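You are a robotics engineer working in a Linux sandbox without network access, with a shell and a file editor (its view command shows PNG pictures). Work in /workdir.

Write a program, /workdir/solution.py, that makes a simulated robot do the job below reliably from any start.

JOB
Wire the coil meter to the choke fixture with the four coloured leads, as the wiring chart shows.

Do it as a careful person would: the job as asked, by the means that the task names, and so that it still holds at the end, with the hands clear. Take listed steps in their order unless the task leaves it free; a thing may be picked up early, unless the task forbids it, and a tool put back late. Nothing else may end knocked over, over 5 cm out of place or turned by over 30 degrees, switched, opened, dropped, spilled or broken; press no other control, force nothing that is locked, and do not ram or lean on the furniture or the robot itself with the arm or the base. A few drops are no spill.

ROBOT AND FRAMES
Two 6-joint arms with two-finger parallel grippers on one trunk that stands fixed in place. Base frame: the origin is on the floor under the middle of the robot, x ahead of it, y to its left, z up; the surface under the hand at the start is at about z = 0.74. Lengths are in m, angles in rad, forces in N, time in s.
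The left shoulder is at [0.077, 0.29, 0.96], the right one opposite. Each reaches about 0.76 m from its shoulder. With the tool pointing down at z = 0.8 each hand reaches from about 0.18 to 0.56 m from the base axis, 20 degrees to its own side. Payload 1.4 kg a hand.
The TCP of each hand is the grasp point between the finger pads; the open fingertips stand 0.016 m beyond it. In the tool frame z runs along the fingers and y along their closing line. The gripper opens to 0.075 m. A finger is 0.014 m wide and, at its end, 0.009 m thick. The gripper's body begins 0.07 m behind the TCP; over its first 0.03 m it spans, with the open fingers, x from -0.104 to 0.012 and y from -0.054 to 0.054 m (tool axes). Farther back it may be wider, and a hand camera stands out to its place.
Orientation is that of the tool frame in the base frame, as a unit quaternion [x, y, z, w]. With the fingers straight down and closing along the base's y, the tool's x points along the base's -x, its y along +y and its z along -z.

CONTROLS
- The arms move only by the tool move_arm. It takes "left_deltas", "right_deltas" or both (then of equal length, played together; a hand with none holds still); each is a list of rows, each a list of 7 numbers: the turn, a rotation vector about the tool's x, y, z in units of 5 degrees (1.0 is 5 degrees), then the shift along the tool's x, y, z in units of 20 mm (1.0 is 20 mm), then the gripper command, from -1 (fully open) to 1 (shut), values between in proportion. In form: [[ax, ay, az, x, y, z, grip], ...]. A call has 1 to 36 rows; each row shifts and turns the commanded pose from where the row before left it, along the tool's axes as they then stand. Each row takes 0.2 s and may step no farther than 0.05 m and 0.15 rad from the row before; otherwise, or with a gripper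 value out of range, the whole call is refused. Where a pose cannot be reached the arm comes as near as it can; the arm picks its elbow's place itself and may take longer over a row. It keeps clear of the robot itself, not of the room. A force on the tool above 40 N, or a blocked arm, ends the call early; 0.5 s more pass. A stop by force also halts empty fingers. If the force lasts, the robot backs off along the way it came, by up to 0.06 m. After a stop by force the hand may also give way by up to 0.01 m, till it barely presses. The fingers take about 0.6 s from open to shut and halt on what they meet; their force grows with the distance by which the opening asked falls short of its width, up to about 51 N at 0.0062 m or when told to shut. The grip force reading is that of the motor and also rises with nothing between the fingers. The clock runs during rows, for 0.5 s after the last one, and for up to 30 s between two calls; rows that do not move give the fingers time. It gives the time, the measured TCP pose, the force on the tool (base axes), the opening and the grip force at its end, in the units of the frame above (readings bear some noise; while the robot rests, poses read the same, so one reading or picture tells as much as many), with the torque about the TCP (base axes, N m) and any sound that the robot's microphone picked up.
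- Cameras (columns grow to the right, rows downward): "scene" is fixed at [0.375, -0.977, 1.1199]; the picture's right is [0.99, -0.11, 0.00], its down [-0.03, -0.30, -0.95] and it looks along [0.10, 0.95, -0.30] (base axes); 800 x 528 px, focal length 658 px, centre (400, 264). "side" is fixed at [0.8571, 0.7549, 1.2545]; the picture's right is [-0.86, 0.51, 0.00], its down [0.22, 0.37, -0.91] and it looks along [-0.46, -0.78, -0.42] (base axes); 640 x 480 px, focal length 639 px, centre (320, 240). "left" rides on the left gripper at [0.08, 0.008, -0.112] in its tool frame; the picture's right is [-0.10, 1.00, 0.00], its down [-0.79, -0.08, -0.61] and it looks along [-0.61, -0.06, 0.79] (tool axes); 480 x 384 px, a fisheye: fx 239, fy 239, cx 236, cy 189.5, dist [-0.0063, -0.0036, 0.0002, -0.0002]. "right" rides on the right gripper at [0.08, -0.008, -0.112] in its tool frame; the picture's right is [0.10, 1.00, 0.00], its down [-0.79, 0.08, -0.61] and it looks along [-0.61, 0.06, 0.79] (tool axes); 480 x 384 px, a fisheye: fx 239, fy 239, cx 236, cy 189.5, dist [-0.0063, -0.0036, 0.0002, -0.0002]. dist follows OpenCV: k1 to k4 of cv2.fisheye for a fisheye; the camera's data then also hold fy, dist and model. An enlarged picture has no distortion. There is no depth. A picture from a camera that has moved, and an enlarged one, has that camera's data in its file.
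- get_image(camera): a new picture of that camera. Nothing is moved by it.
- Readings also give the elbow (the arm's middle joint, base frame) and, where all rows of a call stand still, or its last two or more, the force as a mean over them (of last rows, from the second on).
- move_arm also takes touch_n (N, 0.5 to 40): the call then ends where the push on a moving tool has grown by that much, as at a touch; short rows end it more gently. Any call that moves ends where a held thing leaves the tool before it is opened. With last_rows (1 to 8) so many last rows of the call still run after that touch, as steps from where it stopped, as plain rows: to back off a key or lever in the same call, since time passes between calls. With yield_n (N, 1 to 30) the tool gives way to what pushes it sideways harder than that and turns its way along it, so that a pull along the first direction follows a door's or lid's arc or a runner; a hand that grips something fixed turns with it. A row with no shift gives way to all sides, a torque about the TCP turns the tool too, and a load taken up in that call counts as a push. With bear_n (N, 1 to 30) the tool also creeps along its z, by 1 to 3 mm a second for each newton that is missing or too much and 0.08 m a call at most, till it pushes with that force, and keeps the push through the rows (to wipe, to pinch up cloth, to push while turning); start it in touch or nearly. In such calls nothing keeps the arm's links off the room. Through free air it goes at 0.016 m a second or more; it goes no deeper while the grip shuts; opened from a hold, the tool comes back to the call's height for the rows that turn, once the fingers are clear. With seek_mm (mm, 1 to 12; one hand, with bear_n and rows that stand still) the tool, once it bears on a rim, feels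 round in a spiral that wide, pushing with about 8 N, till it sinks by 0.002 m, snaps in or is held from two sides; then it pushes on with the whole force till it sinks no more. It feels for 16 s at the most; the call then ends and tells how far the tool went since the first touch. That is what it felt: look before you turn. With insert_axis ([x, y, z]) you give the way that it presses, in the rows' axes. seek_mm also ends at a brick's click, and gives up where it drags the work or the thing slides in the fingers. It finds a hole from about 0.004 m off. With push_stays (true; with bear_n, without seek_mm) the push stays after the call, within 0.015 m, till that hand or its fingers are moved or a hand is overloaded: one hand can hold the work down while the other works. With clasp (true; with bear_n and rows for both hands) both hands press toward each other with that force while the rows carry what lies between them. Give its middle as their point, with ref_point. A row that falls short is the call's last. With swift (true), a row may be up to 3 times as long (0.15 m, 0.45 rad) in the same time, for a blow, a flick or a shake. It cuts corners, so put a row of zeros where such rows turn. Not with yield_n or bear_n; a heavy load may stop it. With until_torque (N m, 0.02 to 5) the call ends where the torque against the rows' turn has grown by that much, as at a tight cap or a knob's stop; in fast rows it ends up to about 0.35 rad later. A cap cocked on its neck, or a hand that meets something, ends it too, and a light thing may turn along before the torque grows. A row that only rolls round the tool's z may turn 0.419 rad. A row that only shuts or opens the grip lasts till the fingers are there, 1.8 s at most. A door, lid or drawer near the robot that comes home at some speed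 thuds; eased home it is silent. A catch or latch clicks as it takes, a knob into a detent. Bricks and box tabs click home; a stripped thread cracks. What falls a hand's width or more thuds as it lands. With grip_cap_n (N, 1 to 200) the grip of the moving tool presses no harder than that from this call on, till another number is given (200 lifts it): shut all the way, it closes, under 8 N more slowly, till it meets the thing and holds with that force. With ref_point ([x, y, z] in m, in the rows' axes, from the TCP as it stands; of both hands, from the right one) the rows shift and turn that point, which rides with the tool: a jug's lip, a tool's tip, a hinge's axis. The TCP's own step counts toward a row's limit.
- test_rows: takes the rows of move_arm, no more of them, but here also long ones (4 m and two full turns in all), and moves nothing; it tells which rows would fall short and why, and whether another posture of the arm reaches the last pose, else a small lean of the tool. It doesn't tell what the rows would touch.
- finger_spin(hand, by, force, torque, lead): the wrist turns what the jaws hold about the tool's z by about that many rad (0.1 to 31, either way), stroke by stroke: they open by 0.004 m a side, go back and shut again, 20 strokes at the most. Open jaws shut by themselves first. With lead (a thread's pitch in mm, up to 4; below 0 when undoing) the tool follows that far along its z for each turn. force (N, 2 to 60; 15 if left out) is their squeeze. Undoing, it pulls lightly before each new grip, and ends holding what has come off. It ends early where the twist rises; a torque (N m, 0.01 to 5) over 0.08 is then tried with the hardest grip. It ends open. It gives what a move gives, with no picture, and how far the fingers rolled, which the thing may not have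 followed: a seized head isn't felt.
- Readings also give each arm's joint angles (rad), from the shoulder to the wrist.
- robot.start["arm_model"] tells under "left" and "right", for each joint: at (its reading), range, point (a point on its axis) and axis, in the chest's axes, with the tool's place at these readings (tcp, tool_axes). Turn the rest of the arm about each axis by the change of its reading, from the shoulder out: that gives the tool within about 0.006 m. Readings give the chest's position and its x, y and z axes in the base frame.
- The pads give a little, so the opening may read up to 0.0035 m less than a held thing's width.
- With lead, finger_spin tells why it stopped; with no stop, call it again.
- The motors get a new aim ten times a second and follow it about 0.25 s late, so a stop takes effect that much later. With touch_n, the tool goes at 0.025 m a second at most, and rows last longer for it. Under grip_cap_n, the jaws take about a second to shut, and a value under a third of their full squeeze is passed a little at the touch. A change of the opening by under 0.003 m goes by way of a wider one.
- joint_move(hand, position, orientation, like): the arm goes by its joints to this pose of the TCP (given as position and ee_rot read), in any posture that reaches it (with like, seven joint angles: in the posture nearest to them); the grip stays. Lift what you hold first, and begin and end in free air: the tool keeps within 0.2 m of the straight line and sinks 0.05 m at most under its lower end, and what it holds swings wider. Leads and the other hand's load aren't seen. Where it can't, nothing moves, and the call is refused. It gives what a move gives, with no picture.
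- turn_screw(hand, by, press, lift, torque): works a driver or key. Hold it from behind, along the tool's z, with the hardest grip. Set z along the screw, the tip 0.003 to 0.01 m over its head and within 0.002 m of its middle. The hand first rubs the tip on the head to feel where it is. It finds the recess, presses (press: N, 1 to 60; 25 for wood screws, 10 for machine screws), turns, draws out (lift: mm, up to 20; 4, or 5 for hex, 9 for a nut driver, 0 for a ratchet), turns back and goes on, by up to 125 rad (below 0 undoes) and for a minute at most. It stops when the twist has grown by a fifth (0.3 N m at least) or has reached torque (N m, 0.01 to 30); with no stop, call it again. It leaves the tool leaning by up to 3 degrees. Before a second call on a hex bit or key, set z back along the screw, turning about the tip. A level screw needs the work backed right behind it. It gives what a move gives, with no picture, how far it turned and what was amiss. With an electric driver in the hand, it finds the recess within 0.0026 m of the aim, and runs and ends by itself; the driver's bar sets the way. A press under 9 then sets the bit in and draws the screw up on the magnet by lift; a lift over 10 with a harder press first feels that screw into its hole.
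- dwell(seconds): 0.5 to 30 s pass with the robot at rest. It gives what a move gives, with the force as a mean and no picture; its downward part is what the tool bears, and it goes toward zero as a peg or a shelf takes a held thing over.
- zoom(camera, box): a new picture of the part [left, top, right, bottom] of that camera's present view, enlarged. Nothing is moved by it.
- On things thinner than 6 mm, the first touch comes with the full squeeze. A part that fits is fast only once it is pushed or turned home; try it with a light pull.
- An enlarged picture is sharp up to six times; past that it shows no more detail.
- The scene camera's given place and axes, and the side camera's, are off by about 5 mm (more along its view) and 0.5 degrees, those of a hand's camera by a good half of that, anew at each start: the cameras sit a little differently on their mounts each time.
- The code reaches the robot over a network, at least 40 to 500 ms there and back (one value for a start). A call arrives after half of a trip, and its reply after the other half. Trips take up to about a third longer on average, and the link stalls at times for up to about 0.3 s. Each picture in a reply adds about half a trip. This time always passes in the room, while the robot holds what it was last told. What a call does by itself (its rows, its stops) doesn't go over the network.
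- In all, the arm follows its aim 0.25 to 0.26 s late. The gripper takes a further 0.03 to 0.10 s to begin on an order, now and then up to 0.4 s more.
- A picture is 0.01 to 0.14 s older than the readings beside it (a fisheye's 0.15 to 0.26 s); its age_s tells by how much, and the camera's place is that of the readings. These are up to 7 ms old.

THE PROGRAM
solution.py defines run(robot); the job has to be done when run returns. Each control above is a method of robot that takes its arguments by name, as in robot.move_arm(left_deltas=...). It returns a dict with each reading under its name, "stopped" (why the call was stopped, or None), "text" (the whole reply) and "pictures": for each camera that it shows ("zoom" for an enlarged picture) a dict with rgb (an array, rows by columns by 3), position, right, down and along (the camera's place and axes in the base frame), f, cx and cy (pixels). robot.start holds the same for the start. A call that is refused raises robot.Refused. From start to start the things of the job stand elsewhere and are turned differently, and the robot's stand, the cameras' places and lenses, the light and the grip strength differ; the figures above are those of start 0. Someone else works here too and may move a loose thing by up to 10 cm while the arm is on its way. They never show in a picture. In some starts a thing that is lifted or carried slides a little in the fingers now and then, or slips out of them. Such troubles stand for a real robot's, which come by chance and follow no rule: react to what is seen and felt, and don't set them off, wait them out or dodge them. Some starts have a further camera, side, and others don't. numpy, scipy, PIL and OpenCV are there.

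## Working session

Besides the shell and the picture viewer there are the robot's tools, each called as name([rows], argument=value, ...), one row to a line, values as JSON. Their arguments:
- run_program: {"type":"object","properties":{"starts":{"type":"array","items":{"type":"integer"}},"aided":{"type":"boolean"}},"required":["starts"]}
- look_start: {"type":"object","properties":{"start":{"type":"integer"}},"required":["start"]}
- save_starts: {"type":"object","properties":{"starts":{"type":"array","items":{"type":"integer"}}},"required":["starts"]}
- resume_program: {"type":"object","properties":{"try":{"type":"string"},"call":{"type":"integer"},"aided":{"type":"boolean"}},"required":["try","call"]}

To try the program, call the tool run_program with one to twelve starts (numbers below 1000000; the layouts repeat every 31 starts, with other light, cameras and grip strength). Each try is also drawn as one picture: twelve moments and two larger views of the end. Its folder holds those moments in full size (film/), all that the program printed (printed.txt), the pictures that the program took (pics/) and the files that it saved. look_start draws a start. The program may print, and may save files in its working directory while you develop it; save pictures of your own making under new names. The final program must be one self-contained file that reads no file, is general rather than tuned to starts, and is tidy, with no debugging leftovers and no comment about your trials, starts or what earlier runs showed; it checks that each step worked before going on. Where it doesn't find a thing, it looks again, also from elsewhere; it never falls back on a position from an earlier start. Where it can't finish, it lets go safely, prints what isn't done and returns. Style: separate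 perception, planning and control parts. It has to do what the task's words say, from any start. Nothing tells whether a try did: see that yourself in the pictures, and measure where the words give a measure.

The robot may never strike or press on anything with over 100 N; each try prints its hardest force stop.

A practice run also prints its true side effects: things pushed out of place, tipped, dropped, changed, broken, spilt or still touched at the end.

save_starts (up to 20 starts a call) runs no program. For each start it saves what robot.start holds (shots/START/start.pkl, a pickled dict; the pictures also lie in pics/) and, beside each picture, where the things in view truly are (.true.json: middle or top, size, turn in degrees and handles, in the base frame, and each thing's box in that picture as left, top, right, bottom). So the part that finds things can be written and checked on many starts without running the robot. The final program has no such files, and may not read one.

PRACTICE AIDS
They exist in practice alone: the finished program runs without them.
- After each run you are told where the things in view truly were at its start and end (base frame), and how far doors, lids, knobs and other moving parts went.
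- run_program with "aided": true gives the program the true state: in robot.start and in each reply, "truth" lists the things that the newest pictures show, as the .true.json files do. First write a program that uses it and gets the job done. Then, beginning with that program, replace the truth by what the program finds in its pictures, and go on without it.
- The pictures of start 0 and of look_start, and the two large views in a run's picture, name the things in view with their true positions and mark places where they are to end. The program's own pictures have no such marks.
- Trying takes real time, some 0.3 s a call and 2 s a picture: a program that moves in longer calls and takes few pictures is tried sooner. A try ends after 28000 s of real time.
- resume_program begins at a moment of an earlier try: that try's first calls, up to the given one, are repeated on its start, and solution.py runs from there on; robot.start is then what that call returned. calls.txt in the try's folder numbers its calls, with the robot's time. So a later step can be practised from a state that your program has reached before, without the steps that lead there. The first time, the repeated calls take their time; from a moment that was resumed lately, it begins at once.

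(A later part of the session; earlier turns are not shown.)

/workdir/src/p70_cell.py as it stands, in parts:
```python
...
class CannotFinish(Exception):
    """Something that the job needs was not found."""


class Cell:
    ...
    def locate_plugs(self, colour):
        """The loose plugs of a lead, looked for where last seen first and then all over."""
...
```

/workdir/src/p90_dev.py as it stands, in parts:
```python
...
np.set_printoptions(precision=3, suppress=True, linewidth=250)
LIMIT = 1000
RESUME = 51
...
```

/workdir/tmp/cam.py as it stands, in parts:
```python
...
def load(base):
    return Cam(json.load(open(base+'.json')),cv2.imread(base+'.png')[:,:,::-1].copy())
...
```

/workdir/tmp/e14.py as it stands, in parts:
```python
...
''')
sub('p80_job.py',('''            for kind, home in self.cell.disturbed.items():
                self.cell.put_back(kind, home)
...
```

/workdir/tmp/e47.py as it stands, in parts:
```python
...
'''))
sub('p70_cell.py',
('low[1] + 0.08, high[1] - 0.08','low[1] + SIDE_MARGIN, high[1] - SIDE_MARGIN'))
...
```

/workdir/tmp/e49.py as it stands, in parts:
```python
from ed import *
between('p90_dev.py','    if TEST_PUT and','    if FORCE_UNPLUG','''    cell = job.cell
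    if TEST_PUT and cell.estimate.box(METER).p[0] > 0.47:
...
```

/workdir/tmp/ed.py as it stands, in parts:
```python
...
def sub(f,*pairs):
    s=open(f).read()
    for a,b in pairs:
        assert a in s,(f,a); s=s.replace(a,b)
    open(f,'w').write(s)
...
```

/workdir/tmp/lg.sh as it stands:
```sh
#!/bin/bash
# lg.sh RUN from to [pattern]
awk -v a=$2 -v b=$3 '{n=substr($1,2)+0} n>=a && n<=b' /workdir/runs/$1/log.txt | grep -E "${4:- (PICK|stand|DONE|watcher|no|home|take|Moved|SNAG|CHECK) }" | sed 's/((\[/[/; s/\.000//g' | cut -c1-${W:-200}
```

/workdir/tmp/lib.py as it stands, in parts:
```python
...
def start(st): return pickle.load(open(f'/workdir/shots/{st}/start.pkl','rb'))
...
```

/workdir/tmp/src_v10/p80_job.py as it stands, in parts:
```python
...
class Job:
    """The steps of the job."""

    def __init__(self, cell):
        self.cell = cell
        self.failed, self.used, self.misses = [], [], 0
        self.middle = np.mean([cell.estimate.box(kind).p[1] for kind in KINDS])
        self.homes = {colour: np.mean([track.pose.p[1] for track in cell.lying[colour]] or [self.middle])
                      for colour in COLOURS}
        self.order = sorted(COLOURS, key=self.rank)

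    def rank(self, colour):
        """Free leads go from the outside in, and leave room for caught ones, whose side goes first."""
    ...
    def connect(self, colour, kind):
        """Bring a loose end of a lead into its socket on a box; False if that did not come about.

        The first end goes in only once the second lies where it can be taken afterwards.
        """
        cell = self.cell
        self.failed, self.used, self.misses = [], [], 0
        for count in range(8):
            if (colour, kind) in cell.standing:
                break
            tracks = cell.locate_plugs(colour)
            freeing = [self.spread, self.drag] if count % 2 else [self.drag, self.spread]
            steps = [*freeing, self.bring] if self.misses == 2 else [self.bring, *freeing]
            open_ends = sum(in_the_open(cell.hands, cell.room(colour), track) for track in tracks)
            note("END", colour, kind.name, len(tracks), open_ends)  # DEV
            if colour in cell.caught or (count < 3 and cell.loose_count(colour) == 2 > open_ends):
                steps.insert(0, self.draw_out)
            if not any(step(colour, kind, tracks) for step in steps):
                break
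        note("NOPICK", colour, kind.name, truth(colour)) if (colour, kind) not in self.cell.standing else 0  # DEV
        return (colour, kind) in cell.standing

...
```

```bash
cd /workdir; W=220 tmp/lg.sh 034_start117 312 333 " (play|take|PICK|HOLD|sight) "; for s in 79 81 94 97 98 102; do f=$(ls -d runs/03[2-4]_start$s | tail -1); grep -m2 -B3 "stopped in" $f/log.txt | grep -v "observe\|sight" | cut -c1-200; echo; done
```

```text
#312 591s sight red 0.571 40 [-0.4 0.4 -5.0 0.5 0.5 0.0] [0.356 -0.064 -0.188 -0.217 -0.456 -0]
#313 594s play left 2 [0.498 0.284 0.820] strain 2.2 F (-0.800 -1.100 0.100) w 0.026 
#314 594s sight red 0.657 46 [-0.6 0.1 -4.6 0.4 0.6 0.0] [0.640 -0.027 -0.388 -0.165 -0.607 -0]
#315 596s play left 1 [0.499 0.284 0.820] strain 0.293 F (0.100 -0.100 0.300) w 0.011 
#316 602s play left 25 [0.499 0.282 0.814] strain 2.1 F (0.100 0 1.500) w 0.011 (heard: snap)
#317 603s play left 1 [0.500 0.284 0.813] strain 0.662 F (-0.700 -0.200 0.200) w 0.026 
#318 603s sight red 0.929 65 [-0.4 -0.1 3.2 0.6 0.7 0.0] [0.362 0.022 -0.297 -0.253 -0.668 0]
#319 606s play left 5 [0.464 0.284 0.825] strain 3.4 F (1.200 0.800 0) w 0.026 
#320 611s play right 19 [0.226 -0.496 0.989] strain 3.1 F (1.600 -0.200 0.200) w 0.026 
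#321 614s play left 9 [0.335 0.323 0.846] strain 2.9 F (-0.900 -0.200 1.300) w 0.026 
#322 614s sight blue 1 72 [-4.2 1.1 -1.9 166.0 0.8 0.0] [3.4 -0.9 1.9 -0.2 -0.8 -0.0]
#322 614s sight blue 1 72 [-3.1 0.1 -0.2 160.6 0.4 0.0] [2.1 -0.2 1.1 -0.0 -0.4 0.0]
#322 614s sight blue 0.484 31 [3.0 -1.7 2.0 -27.9 0.4 0.0] [-0.709 0.027 -0.400 -0.387 -0.430 0]
#323 614s sight blue 1 72 [-2.2 0.8 -0.7 166.6 2.2 0.0] [1.5 -0.4 0.9 -0.4 -1.8 -0.0]
#323 614s sight blue 1 72 [-2.8 0.3 0.2 160.9 0.6 0.0] [1.6 -0.1 0.8 -0.0 -0.5 -0.0]
#323 614s PICK blue left [0.341 0.305 0.745] 160.8 24   ([0.380 0.551 0.746] 180.0) [0.349 0.353 0.747] -104.0 90) ([0.338 0.310 0.747] -109.0 90))
#324 618s play left 8 [0.333 0.308 0.795] strain 2.3 F (-1.900 0.300 0.800) w 0.030 
#325 618s sight blue 1 66 [0.1 -0.3 -2.7 -0.2 -1.5 0.0] [0.305 0.020 0.335 -0.068 1.193 0]
#325 618s take False 4.3 0.213 38.3 0.447 [0.343 0.304 0.746] 0.137 [0.349 0.353 0.747] -104.0 90) ([0.338 0.310 0.747] -109.0 90))
#326 620s play left 4 [0.339 0.306 0.773] strain 1.768 F (-0.200 0 1.900) w 0.030 
#327 620s sight blue 0.985 65 [-1.8 -0.9 0.2 0.4 -2.0 0.0] [1.0 0.1 1.1 -0.2 1.6 0.0]
#327 620s take False 2.6 1.608 17.7 0.288 [0.342 0.304 0.745] 0.493 [0.349 0.353 0.747] -104.0 90) ([0.338 0.310 0.747] -109.0 90))
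#328 623s play left 5 [0.335 0.306 0.757] strain 3.7 F (1.500 0.500 1.900) w 0.030 (stops so far: 1, the hardest at 40 N stopped in row 5 (left hand): the force on the tool passed its limit at 40 N (the readings are from
#329 623s sight blue 0.871 54 [-2.4 0.3 -1.1 0.1 -1.7 0.0] [1.4 0.1 1.8 -0.1 1.4 0.0]
#329 623s take True 0.131 0.617 1.031 0.074 [0.341 0.304 0.745] 0.804 [0.349 0.353 0.747] -104.0 90) ([0.338 0.310 0.747] -109.0 90))
#330 625s play left 2 [0.335 0.306 0.757] strain 1.646 F (-0.800 1 -0.200) w 0.011 (stops so far: 1, the hardest at 40 N)
#331 631s play right 24 [0.479 0.121 0.881] strain 4.0 F (1.500 1.400 1) w 0.026 (stops so far: 1, the hardest at 40 N)
#333 634s play right 6 [0.476 0.119 0.821] strain 2.2 F (0.200 -0.400 1.600) w 0 (stops so far: 1, the hardest at 40 N)
#386 596s home blue meter 8.5 [-3.5 0.2 0.1] (([0.326 0.085 0.747] -113.0 90) ([0.507 -0.022 0.806] -101.0 10))
#387 598s play left 1 [0.496 -0.020 0.822] strain 1.277 F (-1.500 0.500 -0.400) w 0.011 
#388 603s play left 41 [0.494 -0.021 0.819] strain 5.5 F (-0.100 0.400 4.9) w 0.011 (stops so far: 1 stopped in row 22 (left hand): the arm was blocked; the commanded pose is now the measured one)

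#463 797s home blue fixture 6.2 [-2.4 0.8 3.6] (([0.500 -0.054 0.791] -127.0 8) ([0.553 0.179 0.805] -105.0 0))
#464 799s play left 1 [0.488 -0.044 0.805] strain 1.595 F (2.6 -3.4 -0.100) w 0.011 
#465 805s play left 43 [0.485 -0.046 0.799] strain 4.0 F (-1.800 2.0 2.9) w 0.011 (heard: snap stops so far: 1 stopped in row 24 (left hand): the arm was blocked; the commanded pose is now the measure

#141 266s play left 6 [0.476 0.174 1.038] strain 36.6 F (5.4 -0.100 -8.0) w 0.011 
#141 266s TUG 36.6 [0.476 0.174 1.038] [5.4 -0.1 -8.0] 11.4
#141 266s HELPER [-0.107 -0.300 0.127] [-0.5 -0.1 7.2]
#142 268s play left 6 [0.476 0.172 1.124] strain 7.2 F (-1.500 0.800 -1.300) w 0.000 (heard: thud, thud stopped in row 6 (left hand): the held thing left the tool; the commanded pose is now the measur
--
#348 650s home blue fixture 6.5 [2.1 -0.2 2.9] (([0.438 0.033 0.800] -63.0 1) ([0.394 -0.195 0.791] -122.0 8))
#349 652s play left 1 [0.374 -0.196 0.801] strain 3.7 F (-1.700 0.300 1.200) w 0.011 
#350 657s play left 50 [0.372 -0.196 0.798] strain 3.8 F (-2.9 5.4 2.1) w 0.011 (stops so far: 1 stopped in row 23 (left hand): the arm was blocked; the commanded pose is now the measured one)

#707 1119s home blue fixture 4.2 [1.0 1.8 3.1] (([0.503 0.029 0.800] -90.0 0) ([0.456 -0.188 0.790] -100.0 5))
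#708 1121s play left 1 [0.440 -0.187 0.802] strain 0.985 F (-0.400 -0.300 -0.100) w 0.011 
#709 1127s play left 58 [0.437 -0.188 0.796] strain 3.8 F (-2.7 4.8 -0.500) w 0.011 (heard: snap stops so far: 1 stopped in row 29 (left hand): the arm was blocked; the commanded pose is now the measu
--
#721 1151s play right 5 [0.396 -0.178 0.775] strain 63.6 F (-12.4 6.0 0.500) w 0.000 (stops so far: 1)
#722 1153s play right 3 [0.399 -0.182 0.776] strain 64.8 F (-13.4 5.5 3.1) w 0.000 (stops so far: 1)
#723 1154s play right 3 [0.404 -0.186 0.776] strain 65.1 F (-12.6 5.0 1.800) w 0.000 (stops so far: 1)
#724 1155s play right 4 [0.405 -0.189 0.773] strain 72.4 F (0.300 0.600 0.200) w 0.000 (stops so far: 2, the hardest at 40 N stopped in row 4 (right hand): the force on the tool passed its limit at 40

#453 772s home blue fixture 4.1 [-2.7 2.2 -0.3] (([0.503 0.079 0.800] -96.0 1) ([0.454 -0.147 0.790] -58.0 3))
#454 774s play left 1 [0.451 -0.137 0.807] strain 1.712 F (1.300 -2.2 1.500) w 0.011 
#455 779s play left 48 [0.450 -0.136 0.801] strain 2.6 F (-4.2 6.7 0.800) w 0.011 (heard: snap stops so far: 1 stopped in row 25 (left hand): the arm was blocked; the commanded pose is now the measure
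--
#476 821s play right 6 [0.427 -0.147 0.777] strain 45.7 F (-12.1 0.300 7.3) w 0.000 (stops so far: 1)
#477 823s play right 6 [0.428 -0.147 0.778] strain 66.7 F (-14.5 0.200 7.4) w 0.000 (stops so far: 1)
#478 825s play right 6 [0.429 -0.147 0.778] strain 87.6 F (-18.5 0.200 5.6) w 0.000 (stops so far: 1)
#479 826s play right 6 [0.437 -0.152 0.783] strain 100.7 F (0.200 -0.100 -0.700) w 0.000 (stops so far: 2, the hardest at 40 N stopped in row 5 (right hand): the force on the tool passed its limit at 

#513 876s home blue fixture 6.9 [4.4 0.1 0.3] (([0.401 -0.243 0.792] 119.0 6) ([0.453 -0.021 0.800] 173.0 0))
#514 878s play left 1 [0.380 -0.248 0.800] strain 0.000 F (-0.700 0.600 0.000) w 0.011 
#515 887s play left 51 [0.379 -0.248 0.794] strain 1.733 F (0.700 -1.100 -0.400) w 0.011 (heard: snap stops so far: 1 stopped in row 36 (left hand): the arm was blocked; the commanded pose is now the 
```

```bash
cd /workdir/tmp; python - <<'E'
from ed import *
sub('p80_job.py',
('''    """The steps of the job."""
''','''    """The steps of the job."""

    PATIENCE = 3600
'''),
("""            tracks = cell.locate_plugs(colour)
            freeing =""","""            if max(hand.reply["clock"] for hand in cell.hands) > self.PATIENCE:
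                raise CannotFinish("an hour has not been enough")
            tracks = cell.locate_plugs(colour)
            freeing ="""))
sub('p70_cell.py',('"""Something that the job needs was not found."""','"""Something that the job needs was not found, or cannot be brought about."""'))
sub('p90_dev.py',("LIMIT = 1000","LIMIT = 1100"))
E
python build.py; rm -rf src_v11; cp -r ../src src_v11; grep -n "^TEST\|^FORCE\|^LIMIT" ../solution.py; python - <<'E'
import pickle
d=pickle.load(open('/workdir/shots/3/start.pkl','rb')); print([k for k in d])
E
```

```text
2795 lines
2697:LIMIT = 1100
2699:FORCE_UNPLUG = False
2700:TEST_PUT = False
2701:TEST_EDGE = False
2702:TEST_HOIST = 0
['stopped', 'text', 'clock', 'left_position', 'left_ee_rot', 'left_force', 'left_torque', 'left_grip_width', 'left_gripper_force', 'left_joint angles', 'left_elbow', 'right_position', 'right_ee_rot', 'right_force', 'right_torque', 'right_grip_width', 'right_gripper_force', 'right_joint angles', 'right_elbow', 'chest position', 'chest axes', 'pictures', 'arm_model']
```

run_program(starts=[125,127,128,129,131,133,138,139,142,144,148,153], aided=true)

```text
start 125: the program ran to its end; ended at 1770 s after 1103 calls; force stops 0; side effects: none; picture: runs/036_start125/film.png
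truly, at the start (base frame, m): red lead middle [0.541, -0.327, 0.743]; red plug middle [0.385, -0.308, 0.746], turned -77.0 degrees; red plug middle [0.396, -0.351, 0.746], turned -77.0 degrees; yellow lead middle [0.566, 0.347, 0.743]; yellow plug middle [0.425, 0.414, 0.746], turned -101.0 degrees; yellow plug middle [0.417, 0.37, 0.746], turned -101.0 degrees; blue lead middle [0.551, 0.16, 0.743]; blue plug middle [0.429, 0.255, 0.746], turned -120.0 degrees; blue plug middle [0.407, 0.216, 0.746], turned -120.0 degrees; green lead middle [0.456, -0.467, 0.743]; green plug middle [0.305, -0.439, 0.746], turned -92.0 degrees; green plug middle [0.303, -0.482, 0.746], turned -92.0 degrees; choke fixture middle [0.429, -0.162, 0.771], turned -96.0 degrees; coil meter middle [0.487, 0.065, 0.794], turned -90.0 degrees
truly, at the end (base frame, m): red lead middle [0.471, -0.418, 0.745]; red plug middle [0.329, -0.409, 0.747], turned -26.0 degrees; red plug middle [0.345, -0.501, 0.749], turned -85.0 degrees; yellow lead middle [0.512, -0.015, 0.841]; yellow plug middle [0.402, -0.087, 0.786], turned -121.0 degrees; yellow plug middle [0.452, 0.101, 0.8], turned -95.0 degrees; blue lead middle [0.496, -0.08, 0.845]; blue plug middle [0.391, -0.194, 0.786], turned -147.0 degrees; blue plug middle [0.452, 0.029, 0.8], turned -111.0 degrees; green lead middle [0.5, -0.134, 0.839]; green plug middle [0.387, -0.23, 0.786], turned -98.0 degrees; green plug middle [0.453, -0.007, 0.8], turned 43.0 degrees; choke fixture middle [0.429, -0.162, 0.771], turned -96.0 degrees
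Stopped early: dev limit
Not done: the red lead is not home in socket 2 of the fixture.
Not done: the red lead is not home in socket A of the meter.
cpu 179

start 127: the program ran to its end; ended at 930 s after 596 calls; force stops 0; side effects: none; picture: runs/036_start127/film.png
truly, at the start (base frame, m): red lead middle [0.498, -0.34, 0.743]; red plug middle [0.361, -0.268, 0.746], turned -108.0 degrees; red plug middle [0.347, -0.31, 0.746], turned -107.0 degrees; yellow lead middle [0.517, 0.479, 0.743]; yellow plug middle [0.363, 0.473, 0.746], turned -79.0 degrees; yellow plug middle [0.371, 0.43, 0.746], turned -79.0 degrees; blue lead middle [0.544, 0.192, 0.743]; blue plug middle [0.435, 0.301, 0.746], turned -127.0 degrees; blue plug middle [0.408, 0.266, 0.746], turned -127.0 degrees; green lead middle [0.487, -0.396, 0.743]; green plug middle [0.336, -0.392, 0.746], turned -88.0 degrees; green plug middle [0.335, -0.415, 0.746], turned -85.0 degrees; choke fixture middle [0.513, -0.108, 0.771], turned -85.0 degrees; coil meter middle [0.537, 0.115, 0.795], turned -90.0 degrees
truly, at the end (base frame, m): red lead middle [0.549, 0.017, 0.839]; red plug middle [0.503, 0.187, 0.8], turned 73.0 degrees; red plug middle [0.476, -0.075, 0.786], turned 133.0 degrees; yellow lead middle [0.58, 0.041, 0.847]; yellow plug middle [0.473, -0.039, 0.786], turned -168.0 degrees; yellow plug middle [0.503, 0.151, 0.8], turned -89.0 degrees; blue lead middle [0.531, -0.009, 0.83]; blue plug middle [0.482, -0.147, 0.786], turned 17.0 degrees; blue plug middle [0.503, 0.079, 0.8], turned -112.0 degrees; green lead middle [0.575, -0.053, 0.829]; green plug middle [0.485, -0.182, 0.786], turned 92.0 degrees; green plug middle [0.503, 0.043, 0.8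], turned -73.0 degrees
cpu 111

start 128: the program ran to its end; ended at 1071 s after 573 calls; force stops 0; side effects: none; picture: runs/036_start128/film.png
truly, at the start (base frame, m): red lead middle [0.477, -0.286, 0.743]; red plug middle [0.328, -0.325, 0.746], turned -67.0 degrees; red plug middle [0.346, -0.366, 0.746], turned -67.0 degrees; yellow lead middle [0.489, 0.323, 0.743]; yellow plug middle [0.346, 0.381, 0.746], turned -104.0 degrees; yellow plug middle [0.336, 0.338, 0.746], turned -104.0 degrees; blue lead middle [0.524, 0.211, 0.743]; blue plug middle [0.379, 0.182, 0.746], turned -84.0 degrees; blue plug middle [0.384, 0.138, 0.746], turned -84.0 degrees; green lead middle [0.563, -0.447, 0.743]; green plug middle [0.413, -0.477, 0.746], turned -70.0 degrees; green plug middle [0.427, -0.518, 0.746], turned -70.0 degrees; choke fixture middle [0.512, -0.173, 0.772], turned -115.0 degrees; coil meter middle [0.537, 0.065, 0.794], turned -90.0 degrees
truly, at the end (base frame, m): red lead middle [0.568, 0.017, 0.853]; red plug middle [0.503, 0.137, 0.8], turned 139.0 degrees; red plug middle [0.489, -0.139, 0.786], turned -103.0 degrees; yellow lead middle [0.578, 0.0, 0.857]; yellow plug middle [0.507, -0.107, 0.786], turned 101.0 degrees; yellow plug middle [0.503, 0.101, 0.8], turned -110.0 degrees; blue lead middle [0.477, -0.059, 0.803]; blue plug middle [0.503, 0.029, 0.801], turned -86.0 degrees; blue plug middle [0.454, -0.202, 0.787], turned -97.0 degrees; green lead middle [0.537, -0.129, 0.796]; green plug middle [0.437, -0.233, 0.786], turned -89.0 degrees; green plug middle [0.503, -0.007, 0.8], turned 37.0 degrees
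cpu 103

start 129: the program ran to its end; ended at 772 s after 483 calls; force stops 0; side effects: none; picture: runs/036_start129/film.png
truly, at the start (base frame, m): red lead middle [0.484, -0.253, 0.743]; red plug middle [0.331, -0.233, 0.746], turned -90.0 degrees; red plug middle [0.331, -0.277, 0.746], turned -90.0 degrees; yellow lead middle [0.496, 0.419, 0.743]; yellow plug middle [0.346, 0.455, 0.746], turned -95.0 degrees; yellow plug middle [0.342, 0.411, 0.746], turned -95.0 degrees; blue lead middle [0.488, 0.25, 0.743]; blue plug middle [0.339, 0.233, 0.746], turned -85.0 degrees; blue plug middle [0.343, 0.189, 0.746], turned -85.0 degrees; green lead middle [0.492, -0.372, 0.743]; green plug middle [0.344, -0.329, 0.746], turned -98.0 degrees; green plug middle [0.338, -0.372, 0.746], turned -98.0 degrees; choke fixture middle [0.492, -0.121, 0.772], turned -104.0 degrees; coil meter middle [0.537, 0.115, 0.794], turned -90.0 degrees
truly, at the end (base frame, m): red lead middle [0.574, 0.061, 0.828]; red plug middle [0.503, 0.187, 0.8], turned 59.0 degrees; red plug middle [0.469, -0.077, 0.786], turned -73.0 degrees; yellow lead middle [0.575, 0.039, 0.849]; yellow plug middle [0.477, -0.042, 0.786], turned 103.0 degrees; yellow plug middle [0.503, 0.151, 0.8], turned -101.0 degrees; blue lead middle [0.553, -0.047, 0.817]; blue plug middle [0.503, 0.079, 0.8], turned -106.0 degrees; blue plug middle [0.453, -0.147, 0.786], turned -39.0 degrees; green lead middle [0.548, -0.077, 0.803]; green plug middle [0.444, -0.182, 0.786], turned -89.0 degrees; green plug middle [0.503, 0.043, 0.8], turned 44.0 degrees
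cpu 104

start 131: the program ran to its end; ended at 992 s after 570 calls; force stops 0; side effects: none; picture: runs/036_start131/film.png
truly, at the start (base frame, m): red lead middle [0.551, -0.264, 0.743]; red plug middle [0.413, -0.288, 0.746], turned -74.0 degrees; red plug middle [0.426, -0.33, 0.746], turned -74.0 degrees; yellow lead middle [0.538, 0.37, 0.743]; yellow plug middle [0.415, 0.463, 0.746], turned -119.0 degrees; yellow plug middle [0.394, 0.424, 0.746], turned -119.0 degrees; blue lead middle [0.51, 0.151, 0.797]; blue plug middle [0.408, 0.217, 0.746], turned -97.0 degrees; blue plug middle [0.402, 0.172, 0.746], turned -97.0 degrees; green lead middle [0.502, -0.376, 0.743]; green plug middle [0.353, -0.412, 0.746], turned -68.0 degrees; green plug middle [0.369, -0.453, 0.746], turned -68.0 degrees; choke fixture middle [0.474, -0.122, 0.771], turned -121.0 degrees; coil meter middle [0.537, 0.115, 0.794], turned -90.0 degrees
truly, at the end (base frame, m): red lead middle [0.533, 0.035, 0.833]; red plug middle [0.463, -0.074, 0.786], turned -85.0 degrees; red plug middle [0.504, 0.187, 0.8], turned -87.0 degrees; yellow lead middle [0.586, 0.041, 0.838]; yellow plug middle [0.482, -0.043, 0.786], turned 172.0 degrees; yellow plug middle [0.503, 0.151, 0.8], turned -102.0 degrees; blue lead middle [0.482, -0.031, 0.81]; blue plug middle [0.503, 0.079, 0.8], turned 135.0 degrees; blue plug middle [0.426, -0.135, 0.786], turned -109.0 degrees; green lead middle [0.518, -0.038, 0.831]; green plug middle [0.408, -0.166, 0.786], turned -90.0 degrees; green plug middle [0.503, 0.043, 0.8], turned 49.0 degrees
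cpu 117

start 133: the program ran to its end; ended at 1899 s after 1101 calls; force stops 0; side effects: none; picture: runs/036_start133/film.png
truly, at the start (base frame, m): red lead middle [0.441, -0.281, 0.743]; red plug middle [0.297, -0.335, 0.747], turned -62.0 degrees; red plug middle [0.318, -0.374, 0.746], turned -61.0 degrees; yellow lead middle [0.505, 0.227, 0.744]; yellow plug middle [0.383, 0.321, 0.746], turned -120.0 degrees; yellow plug middle [0.363, 0.286, 0.746], turned -123.0 degrees; blue lead middle [0.456, 0.202, 0.744]; blue plug middle [0.309, 0.224, 0.746], turned -90.0 degrees; blue plug middle [0.297, 0.184, 0.746], turned -91.0 degrees; green lead middle [0.521, -0.488, 0.743]; green plug middle [0.387, -0.456, 0.746], turned -95.0 degrees; green plug middle [0.383, -0.499, 0.746], turned -95.0 degrees; choke fixture middle [0.442, -0.217, 0.772], turned -107.0 degrees; coil meter middle [0.487, 0.015, 0.794], turned -90.0 degrees
truly, at the end (base frame, m): red lead middle [0.519, -0.051, 0.829]; red plug middle [0.421, -0.15, 0.786], turned -71.0 degrees; red plug middle [0.453, 0.088, 0.8], turned 86.0 degrees; yellow lead middle [0.43, -0.135, 0.821]; yellow plug middle [0.507, -0.005, 0.795], turned 21.0 degrees; yellow plug middle [0.399, -0.029, 0.75], turned -6.0 degrees; blue lead middle [0.414, -0.172, 0.827]; blue plug middle [0.454, -0.02, 0.807], turned 54.0 degrees; blue plug middle [0.398, -0.218, 0.786], turned 169.0 degrees; green lead middle [0.512, -0.176, 0.803]; green plug middle [0.386, -0.252, 0.786], turned -115.0 degrees; green plug middle [0.453, -0.056, 0.8], turned -73.0 degrees; choke fixture middle [0.442, -0.195, 0.771], turned -109.0 degrees
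Stopped early: dev limit
Not done: the yellow lead is not home in socket B of the meter.
Not done: the yellow lead is not home in socket 1 of the fixture.
Not done: the blue lead is not home in socket D of the meter.
cpu 244

start 138: the program ran to its end; ended at 1231 s after 735 calls; force stops 0; side effects: none; picture: runs/036_start138/film.png
truly, at the start (base frame, m): red lead middle [0.434, -0.193, 0.743]; red plug middle [0.283, -0.219, 0.746], turned -72.0 degrees; red plug middle [0.296, -0.261, 0.746], turned -72.0 degrees; yellow lead middle [0.571, 0.536, 0.743]; yellow plug middle [0.419, 0.509, 0.746], turned -72.0 degrees; yellow plug middle [0.433, 0.467, 0.746], turned -72.0 degrees; blue lead middle [0.49, 0.163, 0.743]; blue plug middle [0.373, 0.265, 0.746], turned -123.0 degrees; blue plug middle [0.349, 0.227, 0.746], turned -123.0 degrees; green lead middle [0.458, -0.287, 0.743]; green plug middle [0.313, -0.338, 0.746], turned -62.0 degrees; green plug middle [0.333, -0.377, 0.746], turned -62.0 degrees; coil meter middle [0.488, 0.115, 0.795], turned -90.0 degrees; choke fixture middle [0.535, -0.106, 0.772], turned -91.0 degrees
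truly, at the end (base frame, m): red lead middle [0.492, -0.007, 0.825]; red plug middle [0.504, -0.073, 0.786], turned -52.0 degrees; red plug middle [0.495, 0.174, 0.8], turned 17.0 degrees; yellow lead middle [0.592, 0.053, 0.834]; yellow plug middle [0.503, -0.037, 0.786], turned -153.0 degrees; yellow plug middle [0.49, 0.138, 0.801], turned -129.0 degrees; blue lead middle [0.569, -0.054, 0.842]; blue plug middle [0.506, -0.145, 0.787], turned -152.0 degrees; blue plug middle [0.481, 0.067, 0.8], turned -111.0 degrees; green lead middle [0.575, -0.064, 0.826]; green plug middle [0.506, -0.181, 0.786], turned -77.0 degrees; green plug middle [0.476, 0.031, 0.8], turned 44.0 degrees
cpu 138

start 139: the program ran to its end; ended at 1142 s after 678 calls; force stops 0; side effects: none; picture: runs/036_start139/film.png
truly, at the start (base frame, m): red lead middle [0.45, -0.279, 0.744]; red plug middle [0.336, -0.179, 0.746], turned -120.0 degrees; red plug middle [0.306, -0.218, 0.746], turned -120.0 degrees; yellow lead middle [0.461, 0.39, 0.743]; yellow plug middle [0.323, 0.458, 0.746], turned -108.0 degrees; yellow plug middle [0.309, 0.416, 0.746], turned -108.0 degrees; blue lead middle [0.433, 0.138, 0.743]; blue plug middle [0.3, 0.216, 0.746], turned -112.0 degrees; blue plug middle [0.284, 0.175, 0.746], turned -112.0 degrees; green lead middle [0.445, -0.3, 0.744]; green plug middle [0.29, -0.302, 0.746], turned -87.0 degrees; green plug middle [0.298, -0.339, 0.746], turned -82.0 degrees; coil meter middle [0.487, 0.115, 0.795], turned -90.0 degrees; choke fixture middle [0.498, -0.127, 0.771], turned -100.0 degrees
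truly, at the end (base frame, m): red lead middle [0.514, 0.012, 0.826]; red plug middle [0.47, -0.086, 0.786], turned 127.0 degrees; red plug middle [0.458, 0.189, 0.8], turned -170.0 degrees; yellow lead middle [0.558, 0.057, 0.831]; yellow plug middle [0.476, -0.05, 0.786], turned -163.0 degrees; yellow plug middle [0.457, 0.153, 0.8], turned -103.0 degrees; blue lead middle [0.476, 0.019, 0.83]; blue plug middle [0.455, 0.081, 0.8], turned -154.0 degrees; blue plug middle [0.458, -0.156, 0.786], turned -118.0 degrees; green lead middle [0.525, -0.064, 0.813]; green plug middle [0.452, -0.192, 0.786], turned -92.0 degrees; green plug middle [0.454, 0.046, 0.801], turned -12.0 degrees
cpu 125

start 142: the program ran to its end; ended at 1840 s after 1021 calls; force stops 0; side effects: none; picture: runs/036_start142/film.png
truly, at the start (base frame, m): red lead middle [0.431, -0.35, 0.743]; red plug middle [0.278, -0.331, 0.746], turned -89.0 degrees; red plug middle [0.279, -0.375, 0.746], turned -89.0 degrees; yellow lead middle [0.457, 0.415, 0.743]; yellow plug middle [0.306, 0.383, 0.746], turned -70.0 degrees; yellow plug middle [0.321, 0.342, 0.746], turned -70.0 degrees; blue lead middle [0.555, 0.183, 0.743]; blue plug middle [0.433, 0.277, 0.746], turned -120.0 degrees; blue plug middle [0.411, 0.239, 0.746], turned -120.0 degrees; green lead middle [0.416, -0.523, 0.743]; green plug middle [0.296, -0.426, 0.746], turned -121.0 degrees; green plug middle [0.273, -0.464, 0.746], turned -121.0 degrees; choke fixture middle [0.471, -0.163, 0.771], turned -103.0 degrees; coil meter middle [0.487, 0.065, 0.794], turned -90.0 degrees
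truly, at the end (base frame, m): red lead middle [0.527, -0.015, 0.849]; red plug middle [0.446, -0.12, 0.786], turned -81.0 degrees; red plug middle [0.454, 0.137, 0.8], turned -37.0 degrees; yellow lead middle [0.546, -0.001, 0.846]; yellow plug middle [0.454, -0.085, 0.787], turned 174.0 degrees; yellow plug middle [0.453, 0.1, 0.801], turned -117.0 degrees; blue lead middle [0.5, -0.054, 0.844]; blue plug middle [0.453, 0.029, 0.8], turned 24.0 degrees; blue plug middle [0.43, -0.19, 0.786], turned 159.0 degrees; green lead middle [0.51, -0.11, 0.85]; green plug middle [0.422, -0.225, 0.786], turned -85.0 degrees; green plug middle [0.453, -0.007, 0.8], turned 65.0 degrees
cpu 141

start 144: the program ran to its end; ended at 1768 s after 1067 calls; force stops 0; side effects: none; picture: runs/036_start144/film.png
truly, at the start (base frame, m): red lead middle [0.419, -0.263, 0.743]; red plug middle [0.286, -0.339, 0.746], turned -52.0 degrees; red plug middle [0.313, -0.374, 0.746], turned -52.0 degrees; yellow lead middle [0.543, 0.387, 0.743]; yellow plug middle [0.389, 0.393, 0.746], turned -84.0 degrees; yellow plug middle [0.393, 0.349, 0.746], turned -84.0 degrees; blue lead middle [0.47, 0.172, 0.743]; blue plug middle [0.326, 0.228, 0.746], turned -103.0 degrees; blue plug middle [0.316, 0.185, 0.746], turned -103.0 degrees; green lead middle [0.478, -0.453, 0.743]; green plug middle [0.324, -0.437, 0.746], turned -88.0 degrees; green plug middle [0.326, -0.481, 0.746], turned -88.0 degrees; choke fixture middle [0.415, -0.164, 0.772], turned -94.0 degrees; coil meter middle [0.487, 0.065, 0.794], turned -90.0 degrees
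truly, at the end (base frame, m): red lead middle [0.501, -0.032, 0.849]; red plug middle [0.47, 0.146, 0.8], turned 149.0 degrees; red plug middle [0.372, -0.135, 0.786], turned -102.0 degrees; yellow lead middle [0.503, -0.028, 0.84]; yellow plug middle [0.38, -0.1, 0.786], turned -149.0 degrees; yellow plug middle [0.466, 0.109, 0.801], turned -105.0 degrees; blue lead middle [0.497, -0.079, 0.838]; blue plug middle [0.459, 0.038, 0.8], turned -159.0 degrees; blue plug middle [0.357, -0.205, 0.787], turned 120.0 degrees; green lead middle [0.46, -0.133, 0.801]; green plug middle [0.348, -0.24, 0.786], turned -87.0 degrees; green plug middle [0.455, 0.002, 0.8], turned 40.0 degrees; choke fixture middle [0.398, -0.177, 0.771], turned -102.0 degrees
cpu 197

start 148: the program ran to its end; ended at 1097 s after 696 calls; force stops 0; side effects: none; picture: runs/036_start148/film.png
truly, at the start (base frame, m): red lead middle [0.48, -0.052, 0.743]; red plug middle [0.326, -0.047, 0.746], turned -84.0 degrees; red plug middle [0.331, -0.09, 0.746], turned -84.0 degrees; yellow lead middle [0.596, 0.418, 0.743]; yellow plug middle [0.491, 0.532, 0.746], turned -129.0 degrees; yellow plug middle [0.464, 0.497, 0.746], turned -129.0 degrees; blue lead middle [0.479, 0.302, 0.769]; blue plug middle [0.349, 0.354, 0.746], turned -104.0 degrees; blue plug middle [0.338, 0.311, 0.746], turned -104.0 degrees; green lead middle [0.464, -0.113, 0.743]; green plug middle [0.325, -0.18, 0.746], turned -56.0 degrees; green plug middle [0.35, -0.216, 0.746], turned -56.0 degrees; coil meter middle [0.537, 0.215, 0.794], turned -90.0 degrees; choke fixture middle [0.544, -0.022, 0.773], turned -100.0 degrees
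truly, at the end (base frame, m): red lead middle [0.578, 0.135, 0.845]; red plug middle [0.521, 0.009, 0.786], turned -50.0 degrees; red plug middle [0.503, 0.287, 0.8], turned 32.0 degrees; yellow lead middle [0.6, 0.154, 0.843]; yellow plug middle [0.524, 0.045, 0.786], turned -156.0 degrees; yellow plug middle [0.503, 0.251, 0.8], turned -94.0 degrees; blue lead middle [0.572, 0.089, 0.848]; blue plug middle [0.515, -0.063, 0.786], turned -107.0 degrees; blue plug middle [0.503, 0.179, 0.8], turned 74.0 degrees; green lead middle [0.473, 0.012, 0.808]; green plug middle [0.503, 0.143, 0.8], turned 121.0 degrees; green plug middle [0.512, -0.098, 0.786], turned -98.0 degrees
cpu 127

start 153: the program ran to its end; ended at 1134 s after 684 calls; force stops 0; side effects: none; picture: runs/036_start153/film.png
truly, at the start (base frame, m): red lead middle [0.499, -0.155, 0.743]; red plug middle [0.346, -0.131, 0.746], turned -91.0 degrees; red plug middle [0.346, -0.175, 0.746], turned -91.0 degrees; yellow lead middle [0.548, 0.343, 0.743]; yellow plug middle [0.415, 0.394, 0.746], turned -122.0 degrees; yellow plug middle [0.392, 0.356, 0.746], turned -122.0 degrees; blue lead middle [0.64, 0.317, 0.743]; blue plug middle [0.483, 0.308, 0.746], turned -65.0 degrees; blue plug middle [0.502, 0.269, 0.746], turned -65.0 degrees; green lead middle [0.546, -0.488, 0.743]; green plug middle [0.414, -0.409, 0.746], turned -113.0 degrees; green plug middle [0.397, -0.449, 0.746], turned -113.0 degrees; choke fixture middle [0.532, -0.111, 0.772], turned -88.0 degrees; coil meter middle [0.537, 0.115, 0.794], turned -90.0 degrees
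truly, at the end (base frame, m): red lead middle [0.532, -0.005, 0.826]; red plug middle [0.503, 0.187, 0.8], turned -30.0 degrees; red plug middle [0.497, -0.078, 0.786], turned -12.0 degrees; yellow lead middle [0.583, 0.034, 0.846]; yellow plug middle [0.495, -0.042, 0.786], turned -129.0 degrees; yellow plug middle [0.503, 0.151, 0.8], turned -111.0 degrees; blue lead middle [0.583, -0.023, 0.842]; blue plug middle [0.501, -0.149, 0.786], turned -133.0 degrees; blue plug middle [0.503, 0.079, 0.8], turned -99.0 degrees; green lead middle [0.572, -0.066, 0.801]; green plug middle [0.503, -0.186, 0.786], turned -87.0 degrees; green plug middle [0.503, 0.043, 0.8], turned -63.0 degrees
cpu 144
```

```bash
cd /workdir; W=230 tmp/lg.sh 036_start125 0 1200 " (PICK|DONE|SNAG|DRAW|END|EDGE|UNPLUG|NOPICK|caught|DRAG|SPREAD|HOLD) " | head -120
```

```text
#24 41s caught {'blue': array([0.5  , 0.164, 0.74 ])} [-0.216 -0.634 0.403]
#28 48s END yellow meter 2 2
#28 48s PICK yellow left [0.421 0.371 0.747] 168.0 -12   None [0.425 0.414 0.746] -101.0 90) ([0.417 0.370 0.746] -101.0 90))
#73 113s DONE yellow meter -0.078 [0.452 0.387 0.747] -142.0 90) ([0.454 0.101 0.801] -88.0 2))
#77 121s END yellow fixture 1 1
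#77 121s PICK yellow left [0.458 0.381 0.745] 126.5 -32   None [0.452 0.387 0.747] -142.0 90) ([0.454 0.101 0.801] -88.0 2))
#119 185s DONE yellow fixture -0.252 [0.403 -0.087 0.786] -164.0 2) ([0.453 0.101 0.801] -89.0 1))
#123 193s END blue meter 2 2
#123 193s DRAW blue [0.500 0.164 0.740]
#123 193s PICK blue left [0.409 0.212 0.745] 148.9 24   ([0.335 0.415 0.746] 180.0) [0.429 0.255 0.746] -120.0 90) ([0.408 0.217 0.747] -120.0 90))
#135 212s HOLD right [0.421 -0.032 0.804] [0.419 -0.033 0.802] [0.8 0.1 8.1] 0.093
#171 271s EDGE blue [0 0 0] [0.335 0.355 0.740] 1 [0.430 0.289 0.747] 104.0 90) ([0.325 0.414 0.868] -95.0 145))
#183 292s END blue meter 2 2
#183 292s PICK blue left [0.336 0.419 0.746] 176.3 -32   None [0.432 0.282 0.747] 110.0 90) ([0.328 0.417 0.749] -88.0 97))
#224 353s DONE blue meter 0.327 [0.434 0.278 0.747] -110.0 90) ([0.453 0.029 0.800] -119.0 3))
#228 360s END blue fixture 1 1
#228 360s PICK blue left [0.440 0.273 0.746] 154.4 -12   None [0.436 0.278 0.747] -114.0 90) ([0.453 0.029 0.800] -118.0 2))
#274 431s DONE blue fixture -0.071 [0.391 -0.194 0.786] -150.0 3) ([0.453 0.029 0.800] -118.0 0))
#278 440s END green fixture 2 2
#278 440s PICK green right [0.288 -0.441 0.745] 176.9 -32   None [0.305 -0.439 0.746] -92.0 90) ([0.303 -0.482 0.746] -92.0 90))
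#318 498s DONE green fixture -0.977 [0.387 -0.230 0.786] -103.0 1) ([0.312 -0.496 0.747] 135.0 90))
#322 506s END green meter 1 1
#322 506s PICK green right [0.294 -0.501 0.746] -136.4 -32   None [0.387 -0.230 0.786] -103.0 1) ([0.311 -0.496 0.747] 135.0 90))
#368 573s DONE green meter -0.177 [0.387 -0.229 0.786] -103.0 1) ([0.454 -0.007 0.800] 53.0 3))
#373 582s END red fixture 2 2
#373 582s PICK red right [0.376 -0.314 0.746] -167.3 -32   None [0.385 -0.308 0.747] -76.0 90) ([0.395 -0.351 0.746] -82.0 90))
#387 602s SNAG 24.6 [0.441 -0.171 0.947]
#398 616s END red fixture 2 2
#398 616s DRAW red [0.476 -0.277 0.740]
#398 616s PICK red right [0.388 -0.373 0.746] -133.2 24   ([0.335 -0.515 0.746] 180.0) [0.366 -0.309 0.748] -68.0 84) ([0.399 -0.368 0.747] -43.0 90))
#410 636s HOLD left [0.369 -0.074 0.790] [0.378 -0.084 0.815] [-0.7 1.7 10.8] 0.141
#426 664s SNAG 0.919 [0.4 -0.5 1.5]
#448 704s END red fixture 2 1
#448 704s DRAW red [0.476 -0.277 0.740]
#448 704s PICK red right [0.373 -0.372 0.745] -170.0 24   ([0.335 -0.515 0.746] 180.0) [0.468 -0.243 0.781] -8.0 85) ([0.383 -0.364 0.746] -79.0 89))
#460 724s HOLD left [0.372 -0.073 0.790] [0.377 -0.075 0.804] [-2.0 1.6 10.7] 0.156
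#476 751s SNAG 0.985 [0.4 -0.5 1.5]
#506 800s END red fixture 1 1
#506 800s DRAW red [0.476 -0.277 0.740]
#506 800s PICK red right [0.327 -0.356 0.747] -175.9 24   ([0.335 -0.515 0.746] 180.0) [0.503 -0.213 0.746] -6.0 90) ([0.338 -0.348 0.747] -85.0 89))
#519 822s HOLD left [0.374 -0.073 0.790] [0.378 -0.075 0.804] [-2.1 2.5 10.2] 0.139
#556 883s EDGE red [0 0 0] [0.335 -0.455 0.740] 1 [0.419 -0.420 0.747] -47.0 90) ([0.339 -0.517 0.852] -94.0 122))
#570 908s END red fixture 2 2
#570 908s PICK red right [0.408 -0.430 0.746] -137.3 -32   None [0.419 -0.420 0.747] -46.0 90) ([0.334 -0.517 0.747] -105.0 90))
#584 930s SNAG 28.0 [0.429 -0.172 0.939]
#595 945s END red fixture 2 2
#595 945s DRAW red [0.482 -0.276 0.740]
#595 945s PICK red right [0.407 -0.487 0.747] -88.3 24   ([0.335 -0.515 0.746] 180.0) [0.413 -0.397 0.747] 64.0 90) ([0.422 -0.477 0.748] 179.0 95))
#609 969s HOLD left [0.375 -0.073 0.790] [0.378 -0.077 0.805] [-1.0 1.7 8.9] 0.262
#623 993s SNAG 1.956 [0.5 -0.4 1.4]
#644 1024s END red fixture 2 1
#644 1024s DRAW red [0.482 -0.276 0.740]
#644 1024s PICK red right [0.462 -0.304 0.732] -167.3 24   ([0.335 -0.515 0.746] 180.0) [0.520 -0.239 0.747] 161.0 90) ([0.551 -0.307 0.749] 81.0 97))
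#656 1040s END red fixture 2 0
#656 1040s DRAW red [0.482 -0.276 0.740]
#656 1040s SPREAD red
#658 1045s DRAG red [0.499 -0.257 0.764] [0.527 -0.316 0.746] 0.075) ([0.560 -0.322 0.747] 0.120) ([0.407 -0.284 0.747] 0.135) ([0.391 -0.277 0.746] 0.150) ([0.376 -0.323 0.747] 0.165) ([0.357 -0.321 0.747] 0.180) ([0.347 -0.263 0
#658 1045s PICK red right [0.527 -0.316 0.746] 170.1 12   ([0.500 -0.335 0.746] 180.0) [0.520 -0.239 0.747] 161.0 90) ([0.551 -0.307 0.749] 81.0 97))
#672 1063s NOPICK red fixture [0.520 -0.239 0.747] 161.0 90) ([0.551 -0.307 0.749] 81.0 97))
#677 1065s DRAW red [0.482 -0.276 0.740]
#677 1065s PICK red right [0.412 -0.310 0.738] -173.6 24   ([0.335 -0.515 0.746] 180.0) [0.520 -0.239 0.747] 154.0 90) ([0.529 -0.329 0.749] 81.0 97))
#691 1082s END red fixture 2 1
#691 1082s DRAW red [0.482 -0.276 0.740]
#691 1082s PICK red right [0.411 -0.308 0.741] -177.2 24   ([0.335 -0.515 0.746] 180.0) [0.520 -0.239 0.747] 154.0 90) ([0.529 -0.329 0.749] 81.0 97))
#702 1095s END red fixture 2 1
#702 1095s DRAW red [0.482 -0.276 0.740]
#702 1095s PICK red right [0.519 -0.337 0.746] -9.8 24 rev  ([0.305 -0.545 0.746] -150.0) [0.520 -0.239 0.747] 154.0 90) ([0.529 -0.329 0.749] 81.0 97))
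#714 1115s HOLD left [0.378 -0.073 0.790] [0.383 -0.077 0.806] [-2.2 2.0 12.2] 0.155
#750 1177s EDGE red [0.050 0.040 0] [0.335 -0.485 0.740] 0 [0.390 -0.636 0.430] 88.0 22) ([0.302 -0.563 0.873] -54.0 67))
#751 1179s SNAG 29.6 [0.287 -0.569 0.940]
#753 1183s SNAG 33.2 [0.270 -0.600 0.840]
#775 1232s END red fixture 1 1
#775 1232s DRAW red None
#775 1232s PICK red right [0.291 -0.635 0.748] 97.7 24   ([0.335 -0.515 0.746] 180.0) [0.319 -0.658 0.229] -62.0 21) ([0.305 -0.619 0.751] 155.0 104))
#789 1256s HOLD left [0.377 -0.073 0.790] [0.379 -0.076 0.804] [-2.1 1.2 9.9] 0.337
#823 1313s EDGE red [0 0 0] [0.335 -0.455 0.740] 0 [0.385 -0.468 0.747] -39.0 90) ([0.331 -0.492 0.884] -165.0 137))
#836 1338s END red fixture 2 2
#836 1338s PICK red right [0.370 -0.476 0.745] -142.5 -32   None [0.382 -0.466 0.747] -52.0 90) ([0.341 -0.497 0.747] -88.0 90))
#850 1359s SNAG 25.7 [0.400 -0.127 0.938]
#861 1380s END red fixture 2 2
#861 1380s DRAW red [0.468 -0.275 0.740]
#861 1380s PICK red right [0.330 -0.474 0.746] -155.9 24   ([0.320 -0.515 0.746] 180.0) [0.379 -0.470 0.747] 83.0 90) ([0.342 -0.463 0.747] 116.0 90))
#875 1402s HOLD left [0.376 -0.074 0.790] [0.378 -0.077 0.804] [-2.1 2.3 10.7] 0.243
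#913 1464s EDGE red [0 0 0] [0.335 -0.455 0.740] 0 [0.400 -0.467 0.747] -10.0 90) ([0.324 -0.497 0.879] 87.0 122))
#932 1497s END red fixture 2 2
#932 1497s PICK red right [0.388 -0.475 0.746] -101.1 -32   None [0.400 -0.466 0.747] -11.0 90) ([0.337 -0.496 0.748] -62.0 82))
#1010 1611s SNAG 24.3 [0.472 -0.306 0.936]
#1027 1639s END red fixture 2 1
#1027 1639s DRAW red [0.421 -0.267 0.740]
#1027 1639s PICK red right [0.332 -0.426 0.745] -95.9 24   ([0.335 -0.515 0.746] 180.0) [0.466 -0.032 0.802] -160.0 59) ([0.343 -0.414 0.747] -3.0 88))
#1039 1660s HOLD left [0.374 -0.071 0.790] [0.379 -0.073 0.806] [-1.4 2.6 10.7] 0.210
#1076 1723s EDGE red [0 0 0] [0.335 -0.455 0.740] 0 [0.355 -0.472 0.747] -11.0 90) ([0.327 -0.494 0.883] -112.0 121))
#1089 1747s END red fixture 2 2
#1089 1747s PICK red right [0.346 -0.475 0.746] -104.6 -32   None [0.358 -0.465 0.746] -13.0 90) ([0.345 -0.500 0.749] -89.0 76))
```

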